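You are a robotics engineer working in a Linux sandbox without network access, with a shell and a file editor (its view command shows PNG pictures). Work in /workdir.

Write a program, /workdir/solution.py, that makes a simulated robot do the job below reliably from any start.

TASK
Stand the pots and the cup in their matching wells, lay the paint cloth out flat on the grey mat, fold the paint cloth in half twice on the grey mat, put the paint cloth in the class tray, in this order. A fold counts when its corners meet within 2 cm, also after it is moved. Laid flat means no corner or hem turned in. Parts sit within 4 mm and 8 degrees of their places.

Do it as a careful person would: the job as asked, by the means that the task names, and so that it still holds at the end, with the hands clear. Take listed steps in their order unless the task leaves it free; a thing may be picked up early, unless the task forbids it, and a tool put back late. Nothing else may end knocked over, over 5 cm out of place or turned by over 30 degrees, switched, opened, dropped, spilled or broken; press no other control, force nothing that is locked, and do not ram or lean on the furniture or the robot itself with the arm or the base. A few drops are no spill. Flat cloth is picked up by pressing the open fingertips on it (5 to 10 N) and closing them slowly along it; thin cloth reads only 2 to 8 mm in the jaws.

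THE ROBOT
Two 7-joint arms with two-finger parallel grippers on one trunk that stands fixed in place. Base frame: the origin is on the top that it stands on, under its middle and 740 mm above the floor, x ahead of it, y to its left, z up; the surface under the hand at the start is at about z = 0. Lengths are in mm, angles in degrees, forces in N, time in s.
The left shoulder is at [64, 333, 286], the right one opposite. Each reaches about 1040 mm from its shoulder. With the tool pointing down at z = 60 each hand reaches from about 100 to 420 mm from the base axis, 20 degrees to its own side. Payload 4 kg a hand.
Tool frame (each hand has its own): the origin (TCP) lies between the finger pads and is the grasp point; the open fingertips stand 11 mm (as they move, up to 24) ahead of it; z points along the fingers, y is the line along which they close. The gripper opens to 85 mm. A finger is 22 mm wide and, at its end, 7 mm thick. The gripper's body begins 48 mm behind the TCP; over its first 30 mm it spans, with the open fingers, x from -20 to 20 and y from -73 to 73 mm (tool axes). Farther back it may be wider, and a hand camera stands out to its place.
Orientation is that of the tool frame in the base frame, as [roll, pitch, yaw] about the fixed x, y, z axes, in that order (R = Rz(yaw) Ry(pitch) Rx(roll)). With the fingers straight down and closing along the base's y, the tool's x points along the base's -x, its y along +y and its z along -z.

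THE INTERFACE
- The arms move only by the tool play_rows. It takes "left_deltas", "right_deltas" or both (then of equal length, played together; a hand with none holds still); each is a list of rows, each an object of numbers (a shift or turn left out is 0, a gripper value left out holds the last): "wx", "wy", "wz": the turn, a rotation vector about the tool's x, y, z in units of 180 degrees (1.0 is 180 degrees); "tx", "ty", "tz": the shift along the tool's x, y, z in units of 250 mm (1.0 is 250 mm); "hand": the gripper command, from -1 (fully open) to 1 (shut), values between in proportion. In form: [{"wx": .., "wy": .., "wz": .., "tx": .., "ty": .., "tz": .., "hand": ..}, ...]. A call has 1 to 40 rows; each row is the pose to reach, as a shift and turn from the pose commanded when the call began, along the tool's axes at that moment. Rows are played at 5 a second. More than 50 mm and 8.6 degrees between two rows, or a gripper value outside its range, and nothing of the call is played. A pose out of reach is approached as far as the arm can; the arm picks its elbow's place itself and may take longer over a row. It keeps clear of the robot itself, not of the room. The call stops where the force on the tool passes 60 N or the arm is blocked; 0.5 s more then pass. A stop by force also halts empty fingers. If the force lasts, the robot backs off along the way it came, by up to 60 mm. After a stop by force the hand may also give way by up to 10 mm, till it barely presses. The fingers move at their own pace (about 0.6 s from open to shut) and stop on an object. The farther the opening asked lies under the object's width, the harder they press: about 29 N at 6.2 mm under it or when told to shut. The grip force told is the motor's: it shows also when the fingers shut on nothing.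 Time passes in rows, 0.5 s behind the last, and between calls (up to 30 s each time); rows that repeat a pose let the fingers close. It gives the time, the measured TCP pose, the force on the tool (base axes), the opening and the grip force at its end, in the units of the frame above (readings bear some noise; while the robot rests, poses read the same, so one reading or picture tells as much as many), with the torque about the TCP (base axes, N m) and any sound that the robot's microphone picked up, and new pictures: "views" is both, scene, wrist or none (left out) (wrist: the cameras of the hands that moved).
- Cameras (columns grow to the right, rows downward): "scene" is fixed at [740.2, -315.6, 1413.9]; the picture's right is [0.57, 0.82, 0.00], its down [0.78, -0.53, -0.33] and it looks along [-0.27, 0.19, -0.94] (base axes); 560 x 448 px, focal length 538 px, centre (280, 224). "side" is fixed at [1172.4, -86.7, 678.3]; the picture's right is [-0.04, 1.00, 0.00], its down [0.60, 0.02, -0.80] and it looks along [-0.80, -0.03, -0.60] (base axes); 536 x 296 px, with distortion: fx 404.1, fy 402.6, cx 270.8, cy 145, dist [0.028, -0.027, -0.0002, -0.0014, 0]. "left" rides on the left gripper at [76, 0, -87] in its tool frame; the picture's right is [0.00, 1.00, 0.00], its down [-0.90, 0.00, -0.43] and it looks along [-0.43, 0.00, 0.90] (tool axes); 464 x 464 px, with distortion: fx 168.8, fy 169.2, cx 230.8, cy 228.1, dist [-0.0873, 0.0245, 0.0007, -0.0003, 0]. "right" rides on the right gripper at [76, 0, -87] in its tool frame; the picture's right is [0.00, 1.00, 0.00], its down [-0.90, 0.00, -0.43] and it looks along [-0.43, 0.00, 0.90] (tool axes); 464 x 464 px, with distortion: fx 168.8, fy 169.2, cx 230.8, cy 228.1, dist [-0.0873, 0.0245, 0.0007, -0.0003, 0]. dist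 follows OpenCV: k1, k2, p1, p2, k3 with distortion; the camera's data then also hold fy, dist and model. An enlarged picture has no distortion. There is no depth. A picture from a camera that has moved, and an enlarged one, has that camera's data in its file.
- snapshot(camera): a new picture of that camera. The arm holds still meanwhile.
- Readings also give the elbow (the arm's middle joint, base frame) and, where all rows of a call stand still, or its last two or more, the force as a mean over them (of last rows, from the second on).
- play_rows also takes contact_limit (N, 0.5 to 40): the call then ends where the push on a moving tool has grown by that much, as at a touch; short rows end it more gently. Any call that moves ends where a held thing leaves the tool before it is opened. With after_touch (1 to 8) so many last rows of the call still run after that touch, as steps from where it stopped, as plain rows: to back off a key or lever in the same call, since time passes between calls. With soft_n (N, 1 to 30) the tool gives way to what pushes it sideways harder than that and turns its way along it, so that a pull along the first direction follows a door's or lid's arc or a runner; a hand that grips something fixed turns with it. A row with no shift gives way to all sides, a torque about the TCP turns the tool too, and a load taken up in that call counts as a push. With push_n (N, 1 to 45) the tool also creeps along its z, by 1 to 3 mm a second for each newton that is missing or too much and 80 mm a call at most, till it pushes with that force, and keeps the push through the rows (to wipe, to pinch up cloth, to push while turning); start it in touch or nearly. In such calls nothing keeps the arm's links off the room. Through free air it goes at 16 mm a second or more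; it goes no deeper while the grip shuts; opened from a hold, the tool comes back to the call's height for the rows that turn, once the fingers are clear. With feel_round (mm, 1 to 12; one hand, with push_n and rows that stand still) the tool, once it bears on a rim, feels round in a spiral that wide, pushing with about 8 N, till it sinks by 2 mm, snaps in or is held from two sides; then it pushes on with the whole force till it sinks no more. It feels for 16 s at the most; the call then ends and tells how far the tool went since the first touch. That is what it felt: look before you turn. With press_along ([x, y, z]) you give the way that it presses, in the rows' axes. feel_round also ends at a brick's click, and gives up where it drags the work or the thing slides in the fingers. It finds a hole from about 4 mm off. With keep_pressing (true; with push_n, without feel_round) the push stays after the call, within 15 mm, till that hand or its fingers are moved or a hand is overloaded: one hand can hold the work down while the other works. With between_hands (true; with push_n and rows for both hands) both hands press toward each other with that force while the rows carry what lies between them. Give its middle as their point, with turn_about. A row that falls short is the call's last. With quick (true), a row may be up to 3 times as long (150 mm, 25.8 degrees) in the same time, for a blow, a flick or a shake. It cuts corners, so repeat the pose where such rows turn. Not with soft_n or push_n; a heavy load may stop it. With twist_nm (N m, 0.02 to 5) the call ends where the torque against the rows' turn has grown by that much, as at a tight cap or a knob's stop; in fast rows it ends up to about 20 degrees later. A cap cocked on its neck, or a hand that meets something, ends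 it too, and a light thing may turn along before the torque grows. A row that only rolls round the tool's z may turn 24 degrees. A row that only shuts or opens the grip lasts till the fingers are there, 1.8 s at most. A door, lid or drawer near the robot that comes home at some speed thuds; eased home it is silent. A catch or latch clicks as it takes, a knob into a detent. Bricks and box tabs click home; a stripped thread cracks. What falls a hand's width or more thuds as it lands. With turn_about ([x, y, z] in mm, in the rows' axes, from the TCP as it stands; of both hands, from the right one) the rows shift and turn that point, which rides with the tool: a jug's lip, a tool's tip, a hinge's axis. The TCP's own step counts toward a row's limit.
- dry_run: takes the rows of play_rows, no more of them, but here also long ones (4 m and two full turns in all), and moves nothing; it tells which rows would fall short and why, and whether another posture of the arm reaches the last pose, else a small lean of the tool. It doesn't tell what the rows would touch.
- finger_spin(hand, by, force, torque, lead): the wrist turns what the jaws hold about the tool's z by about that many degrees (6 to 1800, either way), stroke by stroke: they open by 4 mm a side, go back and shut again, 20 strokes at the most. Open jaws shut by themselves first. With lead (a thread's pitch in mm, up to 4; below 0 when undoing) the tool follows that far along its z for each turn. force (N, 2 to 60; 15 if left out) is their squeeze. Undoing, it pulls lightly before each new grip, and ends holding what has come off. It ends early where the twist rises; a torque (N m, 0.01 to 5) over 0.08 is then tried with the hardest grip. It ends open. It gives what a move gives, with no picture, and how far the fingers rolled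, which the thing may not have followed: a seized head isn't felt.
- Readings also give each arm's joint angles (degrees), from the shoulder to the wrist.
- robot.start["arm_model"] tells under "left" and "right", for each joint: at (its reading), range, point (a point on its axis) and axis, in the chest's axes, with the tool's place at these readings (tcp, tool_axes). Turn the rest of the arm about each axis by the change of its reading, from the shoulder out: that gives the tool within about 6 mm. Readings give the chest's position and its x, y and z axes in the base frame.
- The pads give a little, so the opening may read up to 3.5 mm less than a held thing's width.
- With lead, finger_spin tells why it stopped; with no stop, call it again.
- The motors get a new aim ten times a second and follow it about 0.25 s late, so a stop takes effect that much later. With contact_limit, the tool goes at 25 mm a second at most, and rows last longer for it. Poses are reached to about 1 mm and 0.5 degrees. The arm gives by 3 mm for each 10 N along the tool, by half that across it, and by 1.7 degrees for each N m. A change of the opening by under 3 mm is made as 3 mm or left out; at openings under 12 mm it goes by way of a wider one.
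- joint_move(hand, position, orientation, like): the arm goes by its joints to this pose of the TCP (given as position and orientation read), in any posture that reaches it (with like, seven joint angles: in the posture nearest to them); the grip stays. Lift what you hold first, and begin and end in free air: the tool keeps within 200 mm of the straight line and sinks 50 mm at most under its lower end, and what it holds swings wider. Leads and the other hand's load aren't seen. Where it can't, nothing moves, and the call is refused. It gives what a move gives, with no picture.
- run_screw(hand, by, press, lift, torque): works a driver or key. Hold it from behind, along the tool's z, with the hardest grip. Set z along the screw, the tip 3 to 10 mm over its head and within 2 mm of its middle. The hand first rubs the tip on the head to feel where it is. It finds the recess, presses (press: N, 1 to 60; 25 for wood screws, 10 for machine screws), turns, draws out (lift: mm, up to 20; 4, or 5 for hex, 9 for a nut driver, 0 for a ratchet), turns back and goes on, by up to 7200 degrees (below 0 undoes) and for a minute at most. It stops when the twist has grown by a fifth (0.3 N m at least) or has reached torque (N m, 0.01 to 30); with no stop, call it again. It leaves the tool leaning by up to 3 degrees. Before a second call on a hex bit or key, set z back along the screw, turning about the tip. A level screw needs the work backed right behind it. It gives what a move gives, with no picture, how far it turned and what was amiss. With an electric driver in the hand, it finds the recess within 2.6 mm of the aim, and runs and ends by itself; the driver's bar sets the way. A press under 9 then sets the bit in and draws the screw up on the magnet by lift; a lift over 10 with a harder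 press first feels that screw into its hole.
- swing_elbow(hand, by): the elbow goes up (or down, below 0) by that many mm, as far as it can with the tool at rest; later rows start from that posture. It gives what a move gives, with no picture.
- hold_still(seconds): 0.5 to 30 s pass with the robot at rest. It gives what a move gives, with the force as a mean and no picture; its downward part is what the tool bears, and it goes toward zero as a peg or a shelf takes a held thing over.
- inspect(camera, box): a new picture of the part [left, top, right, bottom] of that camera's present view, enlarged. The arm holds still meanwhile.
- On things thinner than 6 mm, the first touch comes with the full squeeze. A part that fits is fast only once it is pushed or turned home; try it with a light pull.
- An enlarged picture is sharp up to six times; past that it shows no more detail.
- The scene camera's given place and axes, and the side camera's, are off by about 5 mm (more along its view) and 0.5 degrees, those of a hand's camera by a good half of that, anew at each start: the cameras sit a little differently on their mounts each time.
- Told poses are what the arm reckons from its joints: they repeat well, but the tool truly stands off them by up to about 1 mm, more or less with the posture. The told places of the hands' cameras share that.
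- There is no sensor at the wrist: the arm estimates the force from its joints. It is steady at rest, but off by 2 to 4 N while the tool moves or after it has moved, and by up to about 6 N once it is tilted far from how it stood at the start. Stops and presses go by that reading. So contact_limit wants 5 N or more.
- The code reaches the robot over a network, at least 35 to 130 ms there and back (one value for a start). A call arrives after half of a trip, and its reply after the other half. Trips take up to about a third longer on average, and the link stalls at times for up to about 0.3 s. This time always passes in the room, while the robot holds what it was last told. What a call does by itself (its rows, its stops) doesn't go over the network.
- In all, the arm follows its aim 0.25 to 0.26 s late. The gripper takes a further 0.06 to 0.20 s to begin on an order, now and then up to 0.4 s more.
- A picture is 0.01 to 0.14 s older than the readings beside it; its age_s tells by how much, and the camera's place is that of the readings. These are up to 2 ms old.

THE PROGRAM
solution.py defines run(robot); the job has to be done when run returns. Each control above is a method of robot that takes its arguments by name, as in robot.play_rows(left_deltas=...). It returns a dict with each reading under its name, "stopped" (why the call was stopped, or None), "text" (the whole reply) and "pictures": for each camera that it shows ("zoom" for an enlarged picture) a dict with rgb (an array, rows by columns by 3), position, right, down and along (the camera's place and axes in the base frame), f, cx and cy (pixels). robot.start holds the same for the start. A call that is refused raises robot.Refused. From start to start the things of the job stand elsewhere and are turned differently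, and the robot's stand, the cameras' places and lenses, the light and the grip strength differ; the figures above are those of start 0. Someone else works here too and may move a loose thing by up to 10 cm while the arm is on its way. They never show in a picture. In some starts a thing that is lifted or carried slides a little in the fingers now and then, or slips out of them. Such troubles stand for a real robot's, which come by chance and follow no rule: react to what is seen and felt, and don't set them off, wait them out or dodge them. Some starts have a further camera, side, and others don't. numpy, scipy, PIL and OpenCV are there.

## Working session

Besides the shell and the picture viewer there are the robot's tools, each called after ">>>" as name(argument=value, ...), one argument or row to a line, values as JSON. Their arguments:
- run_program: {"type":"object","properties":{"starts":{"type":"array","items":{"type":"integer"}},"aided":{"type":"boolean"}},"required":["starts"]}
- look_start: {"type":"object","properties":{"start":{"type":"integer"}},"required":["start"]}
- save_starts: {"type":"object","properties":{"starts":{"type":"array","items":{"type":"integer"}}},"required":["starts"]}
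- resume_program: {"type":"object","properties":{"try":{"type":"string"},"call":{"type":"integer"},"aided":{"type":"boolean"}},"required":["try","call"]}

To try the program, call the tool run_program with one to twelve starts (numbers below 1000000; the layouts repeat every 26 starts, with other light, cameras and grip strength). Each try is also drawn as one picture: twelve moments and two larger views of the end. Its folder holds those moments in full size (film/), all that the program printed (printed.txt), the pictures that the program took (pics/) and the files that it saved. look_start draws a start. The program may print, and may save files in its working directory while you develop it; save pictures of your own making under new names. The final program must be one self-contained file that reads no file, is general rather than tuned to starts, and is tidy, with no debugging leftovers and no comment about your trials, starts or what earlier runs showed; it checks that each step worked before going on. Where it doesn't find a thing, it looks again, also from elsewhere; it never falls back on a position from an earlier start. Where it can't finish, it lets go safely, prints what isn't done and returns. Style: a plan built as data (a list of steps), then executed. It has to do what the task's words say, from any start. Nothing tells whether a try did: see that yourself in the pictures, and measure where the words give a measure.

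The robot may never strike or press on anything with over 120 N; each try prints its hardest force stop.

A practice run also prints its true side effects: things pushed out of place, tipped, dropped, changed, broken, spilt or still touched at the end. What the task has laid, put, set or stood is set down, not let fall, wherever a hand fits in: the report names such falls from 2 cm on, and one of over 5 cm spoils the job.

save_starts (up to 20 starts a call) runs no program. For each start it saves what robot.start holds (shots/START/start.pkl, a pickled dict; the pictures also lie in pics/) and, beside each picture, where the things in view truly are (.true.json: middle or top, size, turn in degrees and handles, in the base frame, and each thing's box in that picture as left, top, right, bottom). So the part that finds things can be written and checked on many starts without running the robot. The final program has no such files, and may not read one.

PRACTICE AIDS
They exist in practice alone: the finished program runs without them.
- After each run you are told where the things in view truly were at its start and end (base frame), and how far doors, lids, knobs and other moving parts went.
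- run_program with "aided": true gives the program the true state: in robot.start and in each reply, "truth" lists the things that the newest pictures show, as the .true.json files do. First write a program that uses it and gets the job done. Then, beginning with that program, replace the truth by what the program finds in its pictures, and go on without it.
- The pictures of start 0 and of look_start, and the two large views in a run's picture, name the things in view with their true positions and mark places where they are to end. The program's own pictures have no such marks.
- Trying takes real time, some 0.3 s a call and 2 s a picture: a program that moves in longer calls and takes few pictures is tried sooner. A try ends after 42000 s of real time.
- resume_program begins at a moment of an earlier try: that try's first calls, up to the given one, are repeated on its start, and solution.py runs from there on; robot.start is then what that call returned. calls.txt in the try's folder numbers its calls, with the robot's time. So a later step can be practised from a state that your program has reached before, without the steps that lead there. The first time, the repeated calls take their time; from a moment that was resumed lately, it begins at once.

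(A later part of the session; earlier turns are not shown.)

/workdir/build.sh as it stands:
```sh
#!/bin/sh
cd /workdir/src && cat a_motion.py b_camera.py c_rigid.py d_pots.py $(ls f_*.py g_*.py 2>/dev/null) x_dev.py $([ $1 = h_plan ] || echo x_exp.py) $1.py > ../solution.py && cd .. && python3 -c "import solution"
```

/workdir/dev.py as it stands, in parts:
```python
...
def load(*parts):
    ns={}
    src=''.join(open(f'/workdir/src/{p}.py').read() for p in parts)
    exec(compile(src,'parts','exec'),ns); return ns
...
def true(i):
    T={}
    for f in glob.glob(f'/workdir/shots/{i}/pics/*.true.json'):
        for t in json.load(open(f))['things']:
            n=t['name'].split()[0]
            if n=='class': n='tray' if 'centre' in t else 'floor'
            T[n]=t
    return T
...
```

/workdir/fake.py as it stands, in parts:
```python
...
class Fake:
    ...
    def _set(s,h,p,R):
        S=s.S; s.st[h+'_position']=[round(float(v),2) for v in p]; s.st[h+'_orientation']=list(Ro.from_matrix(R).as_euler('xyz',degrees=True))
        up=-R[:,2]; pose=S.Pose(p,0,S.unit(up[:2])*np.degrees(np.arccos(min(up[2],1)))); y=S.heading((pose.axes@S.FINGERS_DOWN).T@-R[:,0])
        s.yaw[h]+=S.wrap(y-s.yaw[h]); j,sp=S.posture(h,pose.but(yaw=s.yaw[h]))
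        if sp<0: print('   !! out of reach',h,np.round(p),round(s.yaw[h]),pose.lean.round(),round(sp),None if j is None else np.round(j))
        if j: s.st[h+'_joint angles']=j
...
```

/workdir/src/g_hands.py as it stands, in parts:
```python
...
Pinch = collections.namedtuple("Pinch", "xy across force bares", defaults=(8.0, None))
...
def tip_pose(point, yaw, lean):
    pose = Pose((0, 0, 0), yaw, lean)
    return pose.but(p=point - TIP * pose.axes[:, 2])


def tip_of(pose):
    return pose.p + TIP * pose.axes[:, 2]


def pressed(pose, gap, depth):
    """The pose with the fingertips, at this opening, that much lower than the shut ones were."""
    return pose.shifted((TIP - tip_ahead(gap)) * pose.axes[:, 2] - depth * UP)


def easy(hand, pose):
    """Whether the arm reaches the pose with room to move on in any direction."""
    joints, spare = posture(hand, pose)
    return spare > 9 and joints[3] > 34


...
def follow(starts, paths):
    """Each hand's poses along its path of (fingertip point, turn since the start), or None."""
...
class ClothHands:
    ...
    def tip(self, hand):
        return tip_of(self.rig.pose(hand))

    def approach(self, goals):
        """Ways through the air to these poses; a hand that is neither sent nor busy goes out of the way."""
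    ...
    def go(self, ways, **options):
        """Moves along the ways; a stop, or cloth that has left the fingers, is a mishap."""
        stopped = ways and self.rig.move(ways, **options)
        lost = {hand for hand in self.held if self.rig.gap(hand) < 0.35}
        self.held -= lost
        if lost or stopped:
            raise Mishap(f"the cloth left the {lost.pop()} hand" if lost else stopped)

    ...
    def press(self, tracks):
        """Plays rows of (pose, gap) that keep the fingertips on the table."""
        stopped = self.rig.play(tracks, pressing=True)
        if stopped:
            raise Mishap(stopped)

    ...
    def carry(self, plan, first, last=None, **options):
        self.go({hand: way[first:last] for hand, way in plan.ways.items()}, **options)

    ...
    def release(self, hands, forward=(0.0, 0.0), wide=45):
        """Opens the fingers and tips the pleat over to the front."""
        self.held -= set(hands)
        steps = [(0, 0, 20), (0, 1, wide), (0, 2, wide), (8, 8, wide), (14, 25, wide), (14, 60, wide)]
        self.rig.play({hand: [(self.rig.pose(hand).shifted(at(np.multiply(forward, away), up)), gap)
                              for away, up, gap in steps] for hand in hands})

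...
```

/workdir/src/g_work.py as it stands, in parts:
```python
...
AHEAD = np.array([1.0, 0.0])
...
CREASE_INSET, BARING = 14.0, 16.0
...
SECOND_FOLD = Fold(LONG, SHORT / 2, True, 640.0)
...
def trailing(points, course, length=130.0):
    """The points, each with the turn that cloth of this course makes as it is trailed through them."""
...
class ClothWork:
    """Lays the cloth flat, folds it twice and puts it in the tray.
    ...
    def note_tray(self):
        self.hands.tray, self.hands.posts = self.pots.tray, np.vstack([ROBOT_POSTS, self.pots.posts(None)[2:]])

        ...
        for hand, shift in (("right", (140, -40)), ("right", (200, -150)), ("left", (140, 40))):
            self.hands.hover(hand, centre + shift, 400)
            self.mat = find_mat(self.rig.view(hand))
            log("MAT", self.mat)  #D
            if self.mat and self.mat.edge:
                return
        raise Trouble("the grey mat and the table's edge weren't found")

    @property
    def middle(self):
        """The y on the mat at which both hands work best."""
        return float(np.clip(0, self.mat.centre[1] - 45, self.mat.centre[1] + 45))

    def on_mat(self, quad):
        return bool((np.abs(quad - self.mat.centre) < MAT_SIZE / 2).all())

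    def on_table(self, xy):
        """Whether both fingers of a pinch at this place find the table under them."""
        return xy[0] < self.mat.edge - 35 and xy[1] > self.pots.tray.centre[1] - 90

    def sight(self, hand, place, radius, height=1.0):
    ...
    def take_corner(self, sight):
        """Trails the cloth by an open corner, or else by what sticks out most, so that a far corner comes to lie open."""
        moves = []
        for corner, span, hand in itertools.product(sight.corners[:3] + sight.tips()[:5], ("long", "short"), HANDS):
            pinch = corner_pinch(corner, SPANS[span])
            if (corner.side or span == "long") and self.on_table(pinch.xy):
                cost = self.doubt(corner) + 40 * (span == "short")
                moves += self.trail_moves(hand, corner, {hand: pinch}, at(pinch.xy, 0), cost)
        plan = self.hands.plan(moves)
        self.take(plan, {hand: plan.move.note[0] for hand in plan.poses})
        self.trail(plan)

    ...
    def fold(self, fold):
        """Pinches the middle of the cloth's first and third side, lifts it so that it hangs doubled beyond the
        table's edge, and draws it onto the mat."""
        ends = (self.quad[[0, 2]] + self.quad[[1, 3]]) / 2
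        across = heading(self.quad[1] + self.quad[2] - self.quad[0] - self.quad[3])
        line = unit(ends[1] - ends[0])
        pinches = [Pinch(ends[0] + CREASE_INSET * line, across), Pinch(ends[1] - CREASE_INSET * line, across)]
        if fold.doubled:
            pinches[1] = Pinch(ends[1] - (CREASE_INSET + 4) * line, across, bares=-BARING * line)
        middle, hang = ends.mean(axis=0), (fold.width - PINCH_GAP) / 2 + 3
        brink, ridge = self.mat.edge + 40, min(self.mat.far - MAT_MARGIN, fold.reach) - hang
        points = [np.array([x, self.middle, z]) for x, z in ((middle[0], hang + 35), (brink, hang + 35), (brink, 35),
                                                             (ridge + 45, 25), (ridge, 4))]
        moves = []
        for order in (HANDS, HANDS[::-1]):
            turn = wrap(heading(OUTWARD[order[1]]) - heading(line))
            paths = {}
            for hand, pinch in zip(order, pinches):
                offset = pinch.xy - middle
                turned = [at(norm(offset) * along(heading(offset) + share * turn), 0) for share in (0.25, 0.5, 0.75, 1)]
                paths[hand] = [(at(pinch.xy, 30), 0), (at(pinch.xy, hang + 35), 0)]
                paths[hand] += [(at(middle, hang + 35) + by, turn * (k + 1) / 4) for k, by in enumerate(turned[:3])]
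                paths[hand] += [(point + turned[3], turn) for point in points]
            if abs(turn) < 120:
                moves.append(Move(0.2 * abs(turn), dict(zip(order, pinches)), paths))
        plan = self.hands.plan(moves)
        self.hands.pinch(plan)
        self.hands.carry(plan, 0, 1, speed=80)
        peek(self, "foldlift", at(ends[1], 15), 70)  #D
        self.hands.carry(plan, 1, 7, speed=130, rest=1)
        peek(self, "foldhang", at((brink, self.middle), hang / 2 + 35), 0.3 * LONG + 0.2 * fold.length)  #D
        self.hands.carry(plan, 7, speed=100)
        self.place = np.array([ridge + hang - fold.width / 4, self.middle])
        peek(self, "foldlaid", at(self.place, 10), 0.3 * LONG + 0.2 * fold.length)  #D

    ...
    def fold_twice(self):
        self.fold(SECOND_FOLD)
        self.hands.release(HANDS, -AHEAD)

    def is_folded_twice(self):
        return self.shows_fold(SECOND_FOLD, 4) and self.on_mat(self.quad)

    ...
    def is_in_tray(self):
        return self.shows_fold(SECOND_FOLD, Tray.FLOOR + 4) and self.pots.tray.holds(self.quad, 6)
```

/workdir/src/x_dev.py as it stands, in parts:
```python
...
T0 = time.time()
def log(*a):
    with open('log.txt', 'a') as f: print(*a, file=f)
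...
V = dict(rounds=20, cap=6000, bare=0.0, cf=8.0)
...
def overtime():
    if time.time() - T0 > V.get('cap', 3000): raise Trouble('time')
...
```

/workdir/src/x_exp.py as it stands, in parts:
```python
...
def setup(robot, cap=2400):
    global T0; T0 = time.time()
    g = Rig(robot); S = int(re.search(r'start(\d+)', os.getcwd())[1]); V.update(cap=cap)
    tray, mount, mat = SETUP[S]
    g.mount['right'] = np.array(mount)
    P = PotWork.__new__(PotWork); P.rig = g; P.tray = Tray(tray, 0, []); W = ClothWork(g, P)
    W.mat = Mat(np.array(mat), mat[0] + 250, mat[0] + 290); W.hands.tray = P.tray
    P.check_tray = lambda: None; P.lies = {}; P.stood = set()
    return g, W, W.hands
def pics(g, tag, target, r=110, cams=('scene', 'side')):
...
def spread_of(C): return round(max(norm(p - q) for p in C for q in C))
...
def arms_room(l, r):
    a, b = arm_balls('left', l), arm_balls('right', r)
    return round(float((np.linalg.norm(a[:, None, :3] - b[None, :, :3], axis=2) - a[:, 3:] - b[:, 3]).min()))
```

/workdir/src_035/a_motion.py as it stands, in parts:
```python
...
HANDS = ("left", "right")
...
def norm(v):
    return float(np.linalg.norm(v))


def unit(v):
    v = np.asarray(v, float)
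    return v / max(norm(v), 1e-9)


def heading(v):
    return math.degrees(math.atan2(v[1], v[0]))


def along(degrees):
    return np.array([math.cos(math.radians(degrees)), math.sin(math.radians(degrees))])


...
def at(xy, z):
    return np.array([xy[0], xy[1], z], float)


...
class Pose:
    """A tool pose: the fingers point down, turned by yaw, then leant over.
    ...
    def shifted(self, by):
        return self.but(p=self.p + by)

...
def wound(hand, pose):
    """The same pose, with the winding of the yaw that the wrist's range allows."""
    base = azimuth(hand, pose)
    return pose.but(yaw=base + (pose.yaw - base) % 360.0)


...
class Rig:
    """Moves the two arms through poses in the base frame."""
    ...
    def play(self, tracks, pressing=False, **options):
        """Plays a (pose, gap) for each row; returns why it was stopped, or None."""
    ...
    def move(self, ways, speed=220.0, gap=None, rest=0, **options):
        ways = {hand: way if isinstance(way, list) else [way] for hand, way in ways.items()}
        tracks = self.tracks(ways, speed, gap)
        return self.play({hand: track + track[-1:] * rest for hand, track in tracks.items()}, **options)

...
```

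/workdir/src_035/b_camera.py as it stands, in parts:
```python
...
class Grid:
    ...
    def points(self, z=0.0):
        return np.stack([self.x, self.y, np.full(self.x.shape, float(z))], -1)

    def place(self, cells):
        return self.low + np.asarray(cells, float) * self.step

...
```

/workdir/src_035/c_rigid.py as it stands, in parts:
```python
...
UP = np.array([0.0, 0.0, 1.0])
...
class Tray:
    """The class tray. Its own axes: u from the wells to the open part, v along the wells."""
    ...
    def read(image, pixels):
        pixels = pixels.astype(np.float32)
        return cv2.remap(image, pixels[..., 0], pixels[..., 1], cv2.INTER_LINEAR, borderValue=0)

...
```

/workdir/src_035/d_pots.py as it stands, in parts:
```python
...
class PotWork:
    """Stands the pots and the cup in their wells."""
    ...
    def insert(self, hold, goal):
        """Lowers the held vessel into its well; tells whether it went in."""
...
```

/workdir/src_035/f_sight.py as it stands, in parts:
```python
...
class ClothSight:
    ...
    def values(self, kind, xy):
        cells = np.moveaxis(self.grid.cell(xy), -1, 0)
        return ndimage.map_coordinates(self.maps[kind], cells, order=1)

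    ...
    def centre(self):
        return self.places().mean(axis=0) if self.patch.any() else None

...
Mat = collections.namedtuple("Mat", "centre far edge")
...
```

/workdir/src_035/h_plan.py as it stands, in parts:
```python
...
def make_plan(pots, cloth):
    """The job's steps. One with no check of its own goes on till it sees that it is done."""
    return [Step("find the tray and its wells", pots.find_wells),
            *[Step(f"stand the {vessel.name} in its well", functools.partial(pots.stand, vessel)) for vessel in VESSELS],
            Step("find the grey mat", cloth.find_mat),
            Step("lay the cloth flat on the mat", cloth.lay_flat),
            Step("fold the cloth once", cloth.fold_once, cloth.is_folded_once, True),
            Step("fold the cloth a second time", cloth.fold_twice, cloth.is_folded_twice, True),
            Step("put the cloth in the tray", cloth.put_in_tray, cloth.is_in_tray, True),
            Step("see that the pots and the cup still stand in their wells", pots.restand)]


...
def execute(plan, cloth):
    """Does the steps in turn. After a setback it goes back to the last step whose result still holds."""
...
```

```bash
cd /workdir && python3 - <<'E'
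p='src/g_work.py'; s=open(p).read()
s=s.replace('''            pinches[1] = Pinch(ends[1] - (CREASE_INSET + 4) * line, across, bares=-BARING * line)
''','''            pinches[1] = Pinch(ends[1] - V["hin"] * line, across, V["hf"], -BARING * line if V["bares"] else None)
            log("HEM", ends.round(1).tolist(), "true", self.rig.C.round(1).tolist())  #D
''')
s=s.replace('''        moves = []
        for order in (HANDS, HANDS[::-1]):''','''        if fold.doubled:
            points[-2:] = [np.array([ridge + 45, self.middle, 28]), np.array([ridge - V["lx"], self.middle, V["lz"]])]
        moves = []
        for order in (HANDS, HANDS[::-1]):''')
s=s.replace('''        self.hands.carry(plan, 7, speed=100)
''','''        if fold.doubled:
            for way in plan.ways.values():
                way[-2:] = [tip_pose(tip_of(p), p.yaw, p.lean - V["ll"] * AHEAD) for p in way[-2:]]
        self.hands.carry(plan, 7, speed=100)
''')
s=s.replace('''        self.fold(SECOND_FOLD)
        self.hands.release(HANDS, -AHEAD)''','''        self.fold(SECOND_FOLD)
        self.hands.held.clear()
        self.rig.play({hand: [(self.rig.pose(hand).shifted((-away, 0, up)), gap) for away, up, gap in V["rel"]] for hand in HANDS})''')
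open(p,'w').write(s)
E
cat > src/e20.py <<'E'
STARTS = [1, 4, 5, 6, 7, 8, 16, 17, 20, 22, 13, 31]
LAND = [dict(lz=18, ll=0, lx=0, rel=[(0, 0, 20), (0, 0, 40), (12, -3, 40), (26, -3, 40), (34, 4, 40), (36, 25, 40), (36, 60, 40)]),
        dict(lz=10, ll=30, lx=8, rel=[(0, 3, 16), (0, 6, 30), (4, 8, 34), (14, 12, 34), (24, 22, 34), (28, 60, 34)]),
        dict(lz=14, ll=0, lx=0, rel=[(0, 0, 20), (0, 0, 34), (0, 2, 34), (0, 20, 34), (0, 60, 34)])]
ORDERS = [('s24', 's42', 'edge', 'corner'), ('s42', 'edge', 's24', 'hard'), ('edge', 's24', 'corner', 's42'), ('s32', 'corner', 'hard', 'edge')]
def watch(g, H, W):
    crease = W.quad[:2]; top = crease[np.argmax(crease[:, 1])]
    pose = tip_pose(at(top + (0, 60), 58), 270, (0, 60))
    if not easy('left', pose): pose = tip_pose(at(top + (0, 60), 58), 270, (-8, 52))
    H.pinning.discard('left'); H.pinning.add('right')
    if norm(g.pose('left').p - pose.p) < 90: g.move({'left': pose})
    else: g.move(H.approach({'left': pose}), gap=85)
    H.pinning = {'left'}
def regrasp(g, H, W, kind):
    q = W.quad; front = q[:2].mean(axis=0); inward = unit(q[2:].mean(axis=0) - front); creep = np.zeros(2)
    if kind[0] == 's':
        d = int(kind[1:]); wide, force, out = d + 18, 6, -inward; creep = inward / 2
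        pose = tip_pose(at(front + (d - wide / 2) * inward, 2.5), heading(inward) + 90, -6 * inward)
    elif kind == 'corner':
        O = q[:2][np.argmin(q[:2, 1])]; out = -unit(inward + unit(front - O)); wide, force = 74, 4
        pose = tip_pose(at(O - 22 * out, 0), heading(out), (0, 0))
    else:
        inset, lean, force = (3, 0, 8) if kind == 'edge' else (17, 24, 14); wide, out = 50, -inward
        pose = tip_pose(at(front + inset * inward, 11 * math.sin(math.radians(lean))), heading(out), lean * out)
    pose = wound('right', pose)
    H.go(H.approach({'right': pose.shifted(45 * UP)}), gap=wide)
    H.press({'right': [(pressed(pose, wide, depth), wide) for depth in (-25, -12, -6, -3, -1, 0, 0, 0)]})
    f = g.now['right_ft_force'][2]; depth = np.clip(0.6 * (force - f), -2, 8)
    if kind[0] == 's': pics(g, kind + 'P', at(front, 10), 45, ('left',))
    gaps = (wide, *np.linspace(wide, 13, round(wide / 8))[1:], 0, 0)
    H.held.add('right')
    H.press({'right': [(pressed(pose, x, depth).shifted(at(creep * (wide - max(x, 8)), 0)), x) for x in gaps]})
    log('GRASP', kind, f, round(depth, 1), g.gap('right'), g.now['right_ft_force'], H.tip('right').round(1), front.round(1))
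    return out
def put_down(g, H, kind, out):
    H.held.clear(); p = g.pose('right')
    if kind[0] == 's': steps = [(4, 0, 18), (12, 0, 34), (20, 3, 34), (30, 12, 34), (32, 60, 34)]
    else: steps = [(0, 0, 20), (0, 1, 50), (0, 20, 50), (0, 60, 50)]
    g.play({'right': [(p.shifted(at(out * a, u)), x) for a, u, x in steps]})
def run(robot):
    import os, re
    S = int(re.search(r'start(\d+)', os.getcwd())[1]); k = STARTS.index(S)
    V.update(cap=7000, rounds=30, bares=False, hin=(18, 24, 14, 21)[k % 4], hf=(8, 8, 8, 11)[k % 4], **LAND[k % 3]); order = ORDERS[k // 3]
    log('VARIANT', k, V['hin'], V['hf'], k % 3, order)
    g = rig = Rig(robot); pots = PotWork(rig); W = ClothWork(rig, pots); H = W.hands
    try:
        plan = make_plan(pots, W); n = [s.what for s in plan].index('fold the cloth a second time')
        execute(plan[:n], W); overtime()
        V['cams'] = {None: ('scene',), 'foldlift': ('left',), 'foldlaid': ('left', 'scene')}
        W.fold_twice(); ok = W.is_folded_twice(); log('TWICE', ok, W.quad.round().tolist(), spread_of(g.C))
        for i, kind in enumerate(order):
            before = g.C.copy(); watch(g, H, W); front = W.quad[:2].mean(axis=0)
            pics(g, 'c%d' % i, at(front + (12, 68), 10), 40, ('left',))
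            out = regrasp(g, H, W, kind); p = g.pose('right')
            pics(g, kind + 'C', at(front + (12, 30), 10), 45, ('left',))
            if i < 3:
                H.go({'right': [p.shifted(at(4 * out, 20)), p.shifted(at(14 * out, 55))]}, speed=80, rest=1)
                pics(g, kind + 'L', at(front + (15, 30), 30), 60, ('left',))
                H.go({'right': [p.shifted(at(30 * out, 25)), p.shifted(at(48 * out, 7))]}, speed=80)
                gap = g.gap('right'); put_down(g, H, kind, out); W.place = W.place + 45 * out
                W.is_folded_twice()
            else:
                tray = pots.tray; u = 27; s = H.tip('right')[:2]; course = heading(front - W.quad.mean(axis=0))
                pts = [at(s, 25), at(s + (-25, -45), 40), at(s + (-10, -120), 55)] + [at(tray.place(uv), z) for uv, z in (((u + 5, 170), 75), ((u + 5, 90), 75), ((u, -10), 40), ((u, -60), 25), ((u, -85), 14))]
                H.go(follow({'right': p}, {'right': trailing(pts, course)}), speed=90); gap = g.gap('right')
                put_down(g, H, kind, 0.5 * along(tray.yaw - 90)); H.pinning.clear(); W.place = tray.place(Tray.BAY); W.is_in_tray()
            log('CYCLE', i, kind, gap, spread_of(before), '->', spread_of(g.C), (before - before.mean(axis=0))[:, :2].round().astype(int).tolist(), (g.C - g.C.mean(axis=0))[:, :2].round().astype(int).tolist())
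    except Exception as e:
        import traceback; log(traceback.format_exc())
    log('END', rig.now['t'], round(time.time() - T0))
E
sed -n '1,/^def run/p' src/h_plan.py | sed '$d' > /tmp/hp.py; cat /tmp/hp.py src/e20.py > src/e20f.py; ./build.sh e20f
cat > t19.py <<'E'
import sys, os, importlib, numpy as np
sys.path.insert(0,'/workdir'); import solution as S; from fake import Fake
st=int(sys.argv[1]); my=float(sys.argv[2]); mx=float(sys.argv[3])
os.makedirs(f'/tmp/x_start{st}',exist_ok=True); os.chdir(f'/tmp/x_start{st}')
S.log=lambda *a: print(*a) if not str(a[0]).startswith(('     .','       !','   dry','   press')) else None
f=Fake(6,S)
for h,p in (('right',(460,-100,330)),('left',(400,540,330))):
    f.yaw[h]=150; f._set(h,np.array(p),S.Pose(p,150).axes)
f.start=dict(f.st)
S.pics=lambda g,tag,*a,**k: print('PIC',tag,{h:(S.tip_of(g.pose(h)).round().tolist(),round(g.pose(h).yaw),g.pose(h).lean.round().tolist(),S.easy(h,g.pose(h))) for h in S.HANDS},S.arms_room(g.pose('left'),g.pose('right')))
S.peek=lambda W,tag,*a: S.pics(W.rig,tag)
S.Rig.gap=lambda s,h: 2.0
def shows(W,*a): W.quad=W.place+np.array([[-97,68],[-97,-68],[97,-68],[97,68.]]); W.rig.C=np.zeros((4,3))
def ex(plan,W):
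    W.pots.tray=S.Tray((mx+85,my-482),0,[]); W.pots.lies={}; W.note_tray(); W.mat=S.Mat(np.array([mx,my]),mx+250,mx+290); m=W.middle
    W.quad=np.array([[384,m+195],[384,m-195],[522,m-195],[522,m+195]]); W.rig.C=np.zeros((4,3))
S.ClothWork.shows_fold=shows; S.execute=ex
S.run(f)
E
python3 t19.py 4 220 410 2>&1 | cut -c1-200; python3 t19.py 31 20 360 2>&1 | cut -c1-200 | grep -v "^GRASP\|^CYCLE"
```

```text
VARIANT 1 24 8 1 ('s24', 's42', 'edge', 'corner')
HEM [[384.0, 175.0], [522.0, 175.0]] true [[0.0, 0.0, 0.0], [0.0, 0.0, 0.0], [0.0, 0.0, 0.0], [0.0, 0.0, 0.0]]
  plan 4 168 18 None {'right': (180, [-18.0, -0.0]), 'left': (180, [18.0, 0.0])}
PINCH {'right': (2.0, 0), 'left': (2.0, 0)}
PIC foldlift {'left': ([498.0, 175.0, 30.0], 180, [20.0, 0.0], True), 'right': ([398.0, 175.0, 30.0], 180, [-20.0, 0.0], True)} 31
PIC foldhang {'left': ([740.0, 220.0, 209.0], 270, [-6.0, 21.0], True), 'right': ([740.0, 120.0, 208.0], 270, [-15.0, -30.0], True)} 76
   !! out of reach left [439. 228.  29.] 270 [-30.  20.] -3 [   0.   45.    0.  148. -154.   47.   66.]
PIC foldlaid {'left': ([450.0, 220.0, 10.0], 270, [-30.0, 20.0], False), 'right': ([450.0, 120.0, 10.0], 270, [-30.0, -20.0], True)} 46
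   !! out of reach left [439. 228.  32.] 270 [-30.  20.] -3 [   0.   44.    0.  148. -153.   46.   65.]
   !! out of reach left [439. 228.  35.] 270 [-30.  20.] -3 [   0.   43.    0.  148. -153.   46.   65.]
   !! out of reach left [435. 228.  37.] 270 [-30.  20.] -4 [   0.   43.    0.  149. -153.   46.   65.]
   !! out of reach left [425. 228.  41.] 270 [-30.  20.] -6 [   0.   42.    0.  151. -154.   47.   66.]
   !! out of reach left [415. 228.  51.] 270 [-30.  20.] -7 [   0.   40.    0.  152. -154.   47.   66.]
   !! out of reach left [411. 228.  89.] 270 [-30.  20.] -7 [   0.   29.    0.  152. -147.   37.   57.]
TWICE None [[437.0, 243.0], [437.0, 107.0], [631.0, 107.0], [631.0, 243.0]] 0
   !! out of reach left [413. 227. 104.] 270 [-24.  18.] 0 [   2.   22.    0.  145. -126.   21.   32.]
PIC c0 {'left': ([437.0, 303.0, 58.0], 270, [0.0, 60.0], True), 'right': ([422.0, 120.0, 70.0], 270, [-30.0, -20.0], True)} 165
PIC s24P {'left': ([437.0, 303.0, 58.0], 270, [0.0, 60.0], True), 'right': ([440.0, 175.0, 0.0], 90, [-6.0, -0.0], True)} 104
GRASP s24 0.0 3.6 2.0 [0.0, 0.0, 0.0] [457.2 175.   -1.1] [437.2 175. ]
PIC s24C {'left': ([437.0, 303.0, 58.0], 270, [0.0, 60.0], True), 'right': ([457.0, 175.0, -1.0], 90, [-6.0, -0.0], True)} 104
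PIC s24L {'left': ([437.0, 303.0, 58.0], 270, [0.0, 60.0], True), 'right': ([443.0, 175.0, 54.0], 90, [-6.0, -0.0], True)} 112
CYCLE 0 s24 2.0 0 -> 0 [[0, 0], [0, 0], [0, 0], [0, 0]] [[0, 0], [0, 0], [0, 0], [0, 0]]
PIC c1 {'left': ([392.0, 303.0, 58.0], 270, [0.0, 60.0], True), 'right': ([377.0, 175.0, 66.0], 90, [-6.0, 0.0], True)} 112
PIC s42P {'left': ([392.0, 303.0, 58.0], 270, [0.0, 60.0], True), 'right': ([405.0, 175.0, -3.0], 90, [-6.0, -0.0], True)} 104
GRASP s42 0.0 3.6 2.0 [0.0, 0.0, 0.0] [430.3 175.   -1.1] [392.2 175. ]
PIC s42C {'left': ([392.0, 303.0, 58.0], 270, [0.0, 60.0], True), 'right': ([430.0, 175.0, -1.0], 90, [-6.0, -0.0], True)} 102
PIC s42L {'left': ([392.0, 303.0, 58.0], 270, [0.0, 60.0], True), 'right': ([416.0, 175.0, 54.0], 90, [-6.0, -0.0], True)} 111
CYCLE 1 s42 2.0 0 -> 0 [[0, 0], [0, 0], [0, 0], [0, 0]] [[0, 0], [0, 0], [0, 0], [0, 0]]
PIC c2 {'left': ([347.0, 303.0, 58.0], 270, [-0.0, 60.0], True), 'right': ([350.0, 175.0, 66.0], 90, [-6.0, -0.0], True)} 112
GRASP edge 0.0 4.8 2.0 [0.0, 0.0, 0.0] [350.2 175.   -4.8] [347.2 175. ]
PIC edgeC {'left': ([347.0, 303.0, 58.0], 270, [-0.0, 60.0], True), 'right': ([350.0, 175.0, -5.0], 180, [0.0, 0.0], True)} 61
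PIC edgeL {'left': ([347.0, 303.0, 58.0], 270, [-0.0, 60.0], True), 'right': ([336.0, 175.0, 50.0], 180, [0.0, 0.0], True)} 75
CYCLE 2 edge 2.0 0 -> 0 [[0, 0], [0, 0], [0, 0], [0, 0]] [[0, 0], [0, 0], [0, 0], [0, 0]]
PIC c3 {'left': ([302.0, 303.0, 58.0], 270, [-0.0, 60.0], True), 'right': ([302.0, 175.0, 62.0], 180, [0.0, 0.0], True)} 83
GRASP corner 0.0 2.4 2.0 [0.0, 0.0, 0.0] [317.8 122.6  -2.4] [302.2 175. ]
PIC cornerC {'left': ([302.0, 303.0, 58.0], 270, [-0.0, 60.0], True), 'right': ([318.0, 123.0, -2.0], 225, [0.0, -0.0], True)} 110
CYCLE 3 corner 2.0 0 -> 0 [[0, 0], [0, 0], [0, 0], [0, 0]] [[0, 0], [0, 0], [0, 0], [0, 0]]
END 87.4 0
VARIANT 11 21 11 2 ('s32', 'corner', 'hard', 'edge')
HEM [[384.0, 0.0], [522.0, 0.0]] true [[0.0, 0.0, 0.0], [0.0, 0.0, 0.0], [0.0, 0.0, 0.0], [0.0, 0.0, 0.0]]
  plan 4 163 18 None {'left': (180, [-18.0, -0.0]), 'right': (180, [18.0, 0.0])}
PINCH {'left': (2.0, 0), 'right': (2.0, 0)}
PIC foldlift {'left': ([398.0, -0.0, 30.0], 180, [-20.0, 0.0], True), 'right': ([501.0, -0.0, 30.0], 180, [20.0, 0.0], True)} 53
PIC foldhang {'left': ([690.0, 55.0, 209.0], 90, [0.0, 20.0], True), 'right': ([690.0, -48.0, 209.0], 90, [-0.0, -20.0], True)} 53
PIC foldlaid {'left': ([408.0, 55.0, 14.0], 90, [0.0, 20.0], True), 'right': ([408.0, -48.0, 14.0], 90, [-0.0, -20.0], True)} 53
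TWICE None [[387.0, 68.0], [387.0, -68.0], [581.0, -68.0], [581.0, 68.0]] 0
PIC c0 {'left': ([387.0, 128.0, 58.0], 270, [0.0, 60.0], True), 'right': ([408.0, -48.0, 74.0], 90, [-0.0, -20.0], True)} 163
PIC s32P {'left': ([387.0, 128.0, 58.0], 270, [0.0, 60.0], True), 'right': ([395.0, 0.0, -1.0], 90, [-6.0, -0.0], True)} 104
PIC s32C {'left': ([387.0, 128.0, 58.0], 270, [0.0, 60.0], True), 'right': ([415.0, 0.0, -1.0], 90, [-6.0, -0.0], True)} 103
PIC s32L {'left': ([387.0, 128.0, 58.0], 270, [0.0, 60.0], True), 'right': ([401.0, 0.0, 54.0], 90, [-6.0, -0.0], True)} 111
PIC c1 {'left': ([342.0, 128.0, 58.0], 270, [0.0, 60.0], True), 'right': ([335.0, 0.0, 66.0], 90, [-6.0, -0.0], True)} 112
PIC cornerC {'left': ([342.0, 128.0, 58.0], 270, [0.0, 60.0], True), 'right': ([358.0, -52.0, -2.0], 225, [0.0, -0.0], True)} 110
PIC cornerL {'left': ([342.0, 128.0, 58.0], 270, [0.0, 60.0], True), 'right': ([348.0, -62.0, 53.0], 225, [0.0, -0.0], True)} 141
   !! out of reach left [308. 115.  73.] 270 [-8. 52.] -6 [  -8.   51.    0.  151. -106.   56.   35.]
PIC c2 {'left': ([310.0, 96.0, 58.0], 270, [-8.0, 52.0], False), 'right': ([324.0, -86.0, 65.0], 225, [0.0, -0.0], True)} 139
PIC hardC {'left': ([310.0, 96.0, 58.0], 270, [-8.0, 52.0], False), 'right': ([327.0, -32.0, -4.0], 180, [-24.0, 0.0], True)} 54
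PIC hardL {'left': ([310.0, 96.0, 58.0], 270, [-8.0, 52.0], False), 'right': ([313.0, -32.0, 51.0], 180, [-24.0, 0.0], True)} 71
   !! out of reach left [285. 115.  73.] 270 [-8. 52.] -10 [  -9.   53.    0.  155. -110.   58.   43.]
   !! out of reach left [263. 115.  73.] 270 [-8. 52.] -14 [ -10.   57.    0.  159. -114.   60.   52.]
PIC c3 {'left': ([265.0, 96.0, 58.0], 270, [-8.0, 52.0], False), 'right': ([279.0, -32.0, 63.0], 180, [-24.0, 0.0], True)} 78
PIC edgeC {'left': ([265.0, 96.0, 58.0], 270, [-8.0, 52.0], False), 'right': ([268.0, -32.0, -5.0], 180, [-0.0, 0.0], True)} 60
END 91.2 0
```

```bash
cd /workdir && python3 - <<'E'
import json,glob
for s in [1,4,5,6,7,8,16,17,20,22,13,31]:
    f=glob.glob(f'shots/{s}/pics/*scene.true.json')[0]; d=json.load(open(f)); d=d if isinstance(d,list) else d.get('things',d)
    m=[t for t in d if 'mat' in t['name']][0]
    print(s,[m.get(k) for k in ('top','centre','middle') if k in m], 'side' if glob.glob(f'shots/{s}/pics/*side.png') else '')
E
```

```text
1 [[410.0, 170.0, 0.0]] side
4 [[410.0, 170.0, 0.0]] side
5 [[410.0, 170.0, 0.0]] side
6 [[410.0, 170.0, 0.0]] side
7 [[410.0, 120.0, 0.0]] side
8 [[410.0, 170.0, 0.0]] side
16 [[410.0, 170.0, 0.0]] side
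17 [[410.0, 170.0, 0.0]] side
20 [[410.0, 170.0, 0.0]] side
22 [[360.0, 20.0, 0.0]] side
13 [[410.0, 170.0, 0.0]] side
31 [[410.0, 170.0, 0.0]] side
```

```bash
cd /workdir && python3 - <<'E'
p='src/g_work.py'; s=open(p).read()
s=s.replace('''        points = [np.array([x, self.middle, z]) for x, z in ((middle[0], hang + 35), (brink, hang + 35), (brink, 35),
                                                             (ridge + 45, 25), (ridge, 4))]
''','''        lane = self.lane(120 if fold.doubled else 45)
        points = [np.array([x, lane, z]) for x, z in ((middle[0], hang + 35), (brink, hang + 35), (brink, 35),
                                                      (ridge + 45, 25), (ridge, 4))]
''')
s=s.replace('''[np.array([ridge + 45, self.middle, 28]), np.array([ridge - V["lx"], self.middle, V["lz"]])]''','''[np.array([ridge + 45, lane, 28]), np.array([ridge - V["lx"], lane, V["lz"]])]''')
s=s.replace('''at((brink, self.middle), hang / 2 + 35)''','''at((brink, lane), hang / 2 + 35)''')
s=s.replace('''self.place = np.array([ridge + hang - fold.width / 4, self.middle])''','''self.place = np.array([ridge + hang - fold.width / 4, lane])''')
s=s.replace('''            if abs(turn) < 120:''','''            if abs(turn) < 120 and (turn > 0 or not fold.doubled):''')
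s=s.replace('''    @property
    def middle(self):
        """The y on the mat at which both hands work best."""
        return float(np.clip(0, self.mat.centre[1] - 45, self.mat.centre[1] + 45))
''','''    def lane(self, leeway):
        """The y at which both hands work best, at most this far from the mat's middle."""
        return float(np.clip(0, self.mat.centre[1] - leeway, self.mat.centre[1] + leeway))

    @property
    def middle(self):
        return self.lane(45)
''')
open(p,'w').write(s)
p='src/e20.py'; s=open(p).read()
s=s.replace('''    pose = tip_pose(at(top + (0, 60), 58), 270, (0, 60))
    if not easy('left', pose): pose = tip_pose(at(top + (0, 60), 58), 270, (-8, 52))
''','''    for lean in ((0, 60), (10, 58), (20, 55), (30, 50), (40, 42)):
        pose = tip_pose(at(top + (0, 60), 58), 180 + heading(lean), lean)
        if easy('left', pose): break
''')
s=s.replace("ll=30","ll=26").replace("at(48 * out, 7)","at(42 * out, 7)").replace("at(30 * out, 25)","at(26 * out, 25)").replace("W.place + 45 * out","W.place + 38 * out")
open(p,'w').write(s)
E
cat /tmp/hp.py src/e20.py > src/e20f.py; ./build.sh e20f; for a in "4 170 410" "7 120 410" "22 20 360" "31 170 410" "17 170 410"; do python3 t19.py $a 2>&1 | cut -c1-190 | grep "VARI\|!!\|False\|Error\|END\|foldlaid\|PIC c3"; done
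```

```text
VARIANT 1 24 8 1 ('s24', 's42', 'edge', 'corner')
   !! out of reach right [531. -13.  50.] 270 [-23. -20.] -16 [  31.   42.    0.  113. -134.    8.  191.]
   !! out of reach right [512. -13.  49.] 270 [-24. -20.] -42 [  33.   41.    0.  118. -161.   11.  217.]
   !! out of reach right [493. -13.  48.] 270 [-26. -20.] -55 [  36.   40.    0.  122. -176.   15.  230.]
   !! out of reach right [475. -13.  42.] 270 [-26. -20.] -57 [  37.   41.    0.  124. -179.   18.  232.]
   !! out of reach right [458. -13.  36.] 270 [-26. -20.] -3 [  39.   41.    0.  127.  178.   21. -127.]
   !! out of reach right [440. -13.  30.] 270 [-26. -20.] 0 [  41.   42.    0.  130.  175.   24. -126.]
PIC foldlaid {'left': ([451.0, 95.0, 10.0], 270, [-26.0, 20.0], False), 'right': ([451.0, -5.0, 10.0], 270, [-26.0, -20.0], False)} 47
   !! out of reach right [440. -13.  33.] 270 [-26. -20.] 0 [  41.   41.    0.  130.  175.   24. -126.]
   !! out of reach right [440. -13.  36.] 270 [-26. -20.] 0 [  41.   41.    0.  130.  175.   23. -126.]
PIC c3 {'left': ([323.0, 178.0, 58.0], 270, [-0.0, 60.0], True), 'right': ([322.0, 50.0, 62.0], 180, [-0.0, 0.0], True)} 82
END 86.8 0
VARIANT 4 18 8 1 ('s42', 'edge', 's24', 'hard')
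   !! out of reach left [440.  59.  30.] 270 [-26.  20.] -1 [  34.   41.    0.  135. -176.   29.   52.]
   !! out of reach right [531. -63.  50.] 270 [-22. -20.] -12 [  25.   40.    0.  117. -123.   10.  187.]
   !! out of reach right [512. -63.  49.] 270 [-24. -20.] -37 [  27.   39.    0.  122. -150.   14.  212.]
   !! out of reach right [493. -63.  48.] 270 [-26. -20.] -51 [  29.   39.    0.  127. -165.   19.  226.]
   !! out of reach right [475. -63.  42.] 270 [-26. -20.] -54 [  30.   40.    0.  130. -169.   22.  229.]
   !! out of reach right [458. -63.  36.] 270 [-26. -20.] -56 [  32.   40.    0.  132. -173.   25.  231.]
   !! out of reach right [440. -63.  30.] 270 [-26. -20.] -57 [  34.   41.    0.  135. -176.   29.  232.]
PIC foldlaid {'left': ([451.0, 51.0, 10.0], 270, [-26.0, 20.0], False), 'right': ([451.0, -55.0, 10.0], 270, [-26.0, -20.0], False)} 53
   !! out of reach left [440.  59.  33.] 270 [-26.  20.] -1 [  34.   40.    0.  135. -176.   28.   52.]
   !! out of reach left [440.  59.  36.] 270 [-26.  20.] -1 [  34.   40.    0.  135. -176.   27.   52.]
   !! out of reach left [436.  59.  38.] 270 [-26.  20.] -2 [  35.   39.    0.  135. -177.   28.   52.]
   !! out of reach left [426.  59.  42.] 270 [-26.  20.] -3 [  36.   39.    0.  137. -178.   28.   52.]
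   !! out of reach left [416.  59.  52.] 270 [-26.  20.] -4 [  37.   36.    0.  138. -179.   27.   52.]
   !! out of reach left [412.  59.  90.] 270 [-26.  20.] -133 [  38.   29.    0.  138.  180.   19. -308.]
   !! out of reach right [440. -63.  33.] 270 [-26. -20.] -57 [  34.   40.    0.  135. -176.   28.  232.]
   !! out of reach right [440. -63.  36.] 270 [-26. -20.] -57 [  34.   40.    0.  135. -175.   28.  232.]
   !! out of reach right [436. -63.  38.] 270 [-26. -20.] -57 [  34.   39.    0.  136. -176.   28.  232.]
   !! out of reach right [426. -63.  42.] 270 [-26. -20.] -57 [  35.   38.    0.  137. -177.   29.  232.]
   !! out of reach right [416. -63.  52.] 270 [-26. -20.] -57 [  36.   36.    0.  139. -179.   28.  232.]
   !! out of reach right [412. -63.  90.] 270 [-26. -20.] -57 [  37.   29.    0.  138. -179.   19.  232.]
   !! out of reach left [414.  58. 111.] 270 [-21.  16.] -132 [  38.   24.    0.  130.  179.    1. -307.]
PIC c0 {'left': ([437.0, 128.0, 58.0], 270, [-0.0, 60.0], True), 'right': ([423.0, -55.0, 70.0], 270, [-26.0, -20.0], False)} 166
   !! out of reach right [414. -62. 111.] 270 [-21. -16.] -45 [  37.   24.    0.  131. -167.    1.  220.]
PIC c3 {'left': ([323.0, 128.0, 58.0], 260, [10.0, 58.0], True), 'right': ([307.0, -0.0, 66.0], 90, [-6.0, 0.0], True)} 108
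END 90.6 0
VARIANT 9 24 8 0 ('s32', 'corner', 'hard', 'edge')
PIC foldlaid {'left': ([408.0, 45.0, 18.0], 270, [-0.0, 20.0], True), 'right': ([408.0, -55.0, 18.0], 270, [0.0, -20.0], True)} 50
PIC c3 {'left': ([284.0, 101.0, 58.0], 250, [20.0, 55.0], True), 'right': ([297.0, -27.0, 63.0], 180, [-24.0, -0.0], True)} 75
END 89.4 0
VARIANT 11 21 11 2 ('s32', 'corner', 'hard', 'edge')
PIC foldlaid {'left': ([458.0, 98.0, 14.0], 270, [0.0, 20.0], True), 'right': ([458.0, -5.0, 14.0], 270, [0.0, -20.0], True)} 53
PIC c3 {'left': ([334.0, 151.0, 58.0], 270, [-0.0, 60.0], True), 'right': ([347.0, 23.0, 63.0], 180, [-24.0, 0.0], True)} 79
END 87.6 0
VARIANT 7 21 11 1 ('edge', 's24', 'corner', 's42')
   !! out of reach right [531. -13.  50.] 270 [-23. -20.] -16 [  31.   42.    0.  113. -134.    8.  191.]
   !! out of reach right [512. -13.  49.] 270 [-24. -20.] -42 [  33.   41.    0.  118. -161.   11.  217.]
   !! out of reach right [493. -13.  48.] 270 [-26. -20.] -55 [  36.   40.    0.  122. -176.   15.  230.]
   !! out of reach right [475. -13.  42.] 270 [-26. -20.] -57 [  37.   41.    0.  124. -179.   18.  232.]
   !! out of reach right [458. -13.  36.] 270 [-26. -20.] -3 [  39.   41.    0.  127.  178.   21. -127.]
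   !! out of reach right [440. -13.  30.] 270 [-26. -20.] 0 [  41.   42.    0.  130.  175.   24. -126.]
PIC foldlaid {'left': ([451.0, 98.0, 10.0], 270, [-26.0, 20.0], False), 'right': ([451.0, -5.0, 10.0], 270, [-26.0, -20.0], False)} 50
   !! out of reach right [440. -13.  33.] 270 [-26. -20.] 0 [  41.   41.    0.  130.  175.   24. -126.]
   !! out of reach right [440. -13.  36.] 270 [-26. -20.] 0 [  41.   41.    0.  130.  175.   23. -126.]
PIC c3 {'left': ([334.0, 151.0, 58.0], 270, [-0.0, 60.0], True), 'right': ([347.0, -32.0, 65.0], 225, [0.0, 0.0], True)} 141
END 90.6 0
```

```bash
cd /workdir && python3 - <<'E'
p='src/e20.py'; s=open(p).read()
s=s.replace("dict(lz=10, ll=26, lx=8, rel=[(0, 3, 16), (0, 6, 30), (4, 8, 34), (14, 12, 34), (24, 22, 34), (28, 60, 34)])",
 "dict(lz=27, ll=0, lx=0, rel=[(0, 0, 14), (0, 0, 26), (12, -6, 26), (24, -12, 26), (36, -12, 26), (42, 0, 26), (42, 50, 26)])")
open(p,'w').write(s)
E
cat /tmp/hp.py src/e20.py > src/e20f.py; ./build.sh e20f; for a in "4 170 410" "7 120 410" "17 170 410"; do python3 t19.py $a 2>&1 | cut -c1-190 | grep "VARI\|!!\|False\|Error\|END"; done; cat t10.py | head -20
```

```text
VARIANT 1 24 8 1 ('s24', 's42', 'edge', 'corner')
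END 86.0 0
VARIANT 4 18 8 1 ('s42', 'edge', 's24', 'hard')
END 89.8 0
VARIANT 7 21 11 1 ('edge', 's24', 'corner', 's42')
END 89.6 0
import sys; sys.path.insert(0,'/workdir')
import re, solution as S, numpy as np, dev, time, os, fake, cv2, inspect
def render(mat,xy,course,side,poly):
    G=S.Grid((-100,-800),(1000,800),1.0); im=np.zeros(G.x.shape+(3,),np.float32); im[:]=(166,136,97); im[G.x>mat[0]+288]=(160,128,107)
    im[(abs(G.x-mat[0])<250)&(abs(G.y-mat[1])<270)]=(125,135,143)
    d=np.stack([G.x-xy[0],G.y-xy[1]],-1); a=d@S.along(course); b=d@S.along(course+90*side)
    M=np.zeros((300,420),np.uint8); cv2.fillPoly(M,[np.array(poly,np.int32)],1)
    ins=(a>=0)&(b>=0)&(a<391)&(b<272); ins[ins]=M[b[ins].astype(int),a[ins].astype(int)]>0
    im[ins]=(222,217,192); e=np.minimum(a,391-a); im[ins&((abs(e-26)<3.5)|(abs(e-41.5)<3.5))]=(205,98,82)
    return S.View(dict(rgb=im,position=(-100,-800,1e6),right=(0,1,0),down=(1,0,0),along=(0,0,-1),f=1e6,cx=0.5,cy=0.5))
rng=np.random.default_rng(1)
for i in map(int,sys.argv[1:]):
    os.makedirs(f'/tmp/x_start{i}',exist_ok=True); os.chdir(f'/tmp/x_start{i}')
    R=fake.Fake(i,S); T=dev.true(i); mat=np.array(T['grey']['top'])[:2]; R.start['truth']=[T['grey']]; R.st['truth']=[T['paint']]; R.snapshot=lambda **k:{'truth':[T['paint']]}
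    st={'n':0}
    def zoom(g,hand,place,radius):
        fs=[x.function for x in inspect.stack()]; f=[x for x in inspect.stack() if x.function in('take_next','lay_flat','is_folded_once','is_folded_twice','is_in_tray')][0]; W=f.frame.f_locals.get('self'); f=f.function
        R_=lambda *a: render(mat,*a)
        if f=='lay_flat' and W.place[1]<-250: return R_(np.array(T['paint']['own_corners'][3][:2]),-52+rng.normal()*8,-1,[(0,0),(200,0),(200,200),(0,150)])
        if f=='lay_flat':
```

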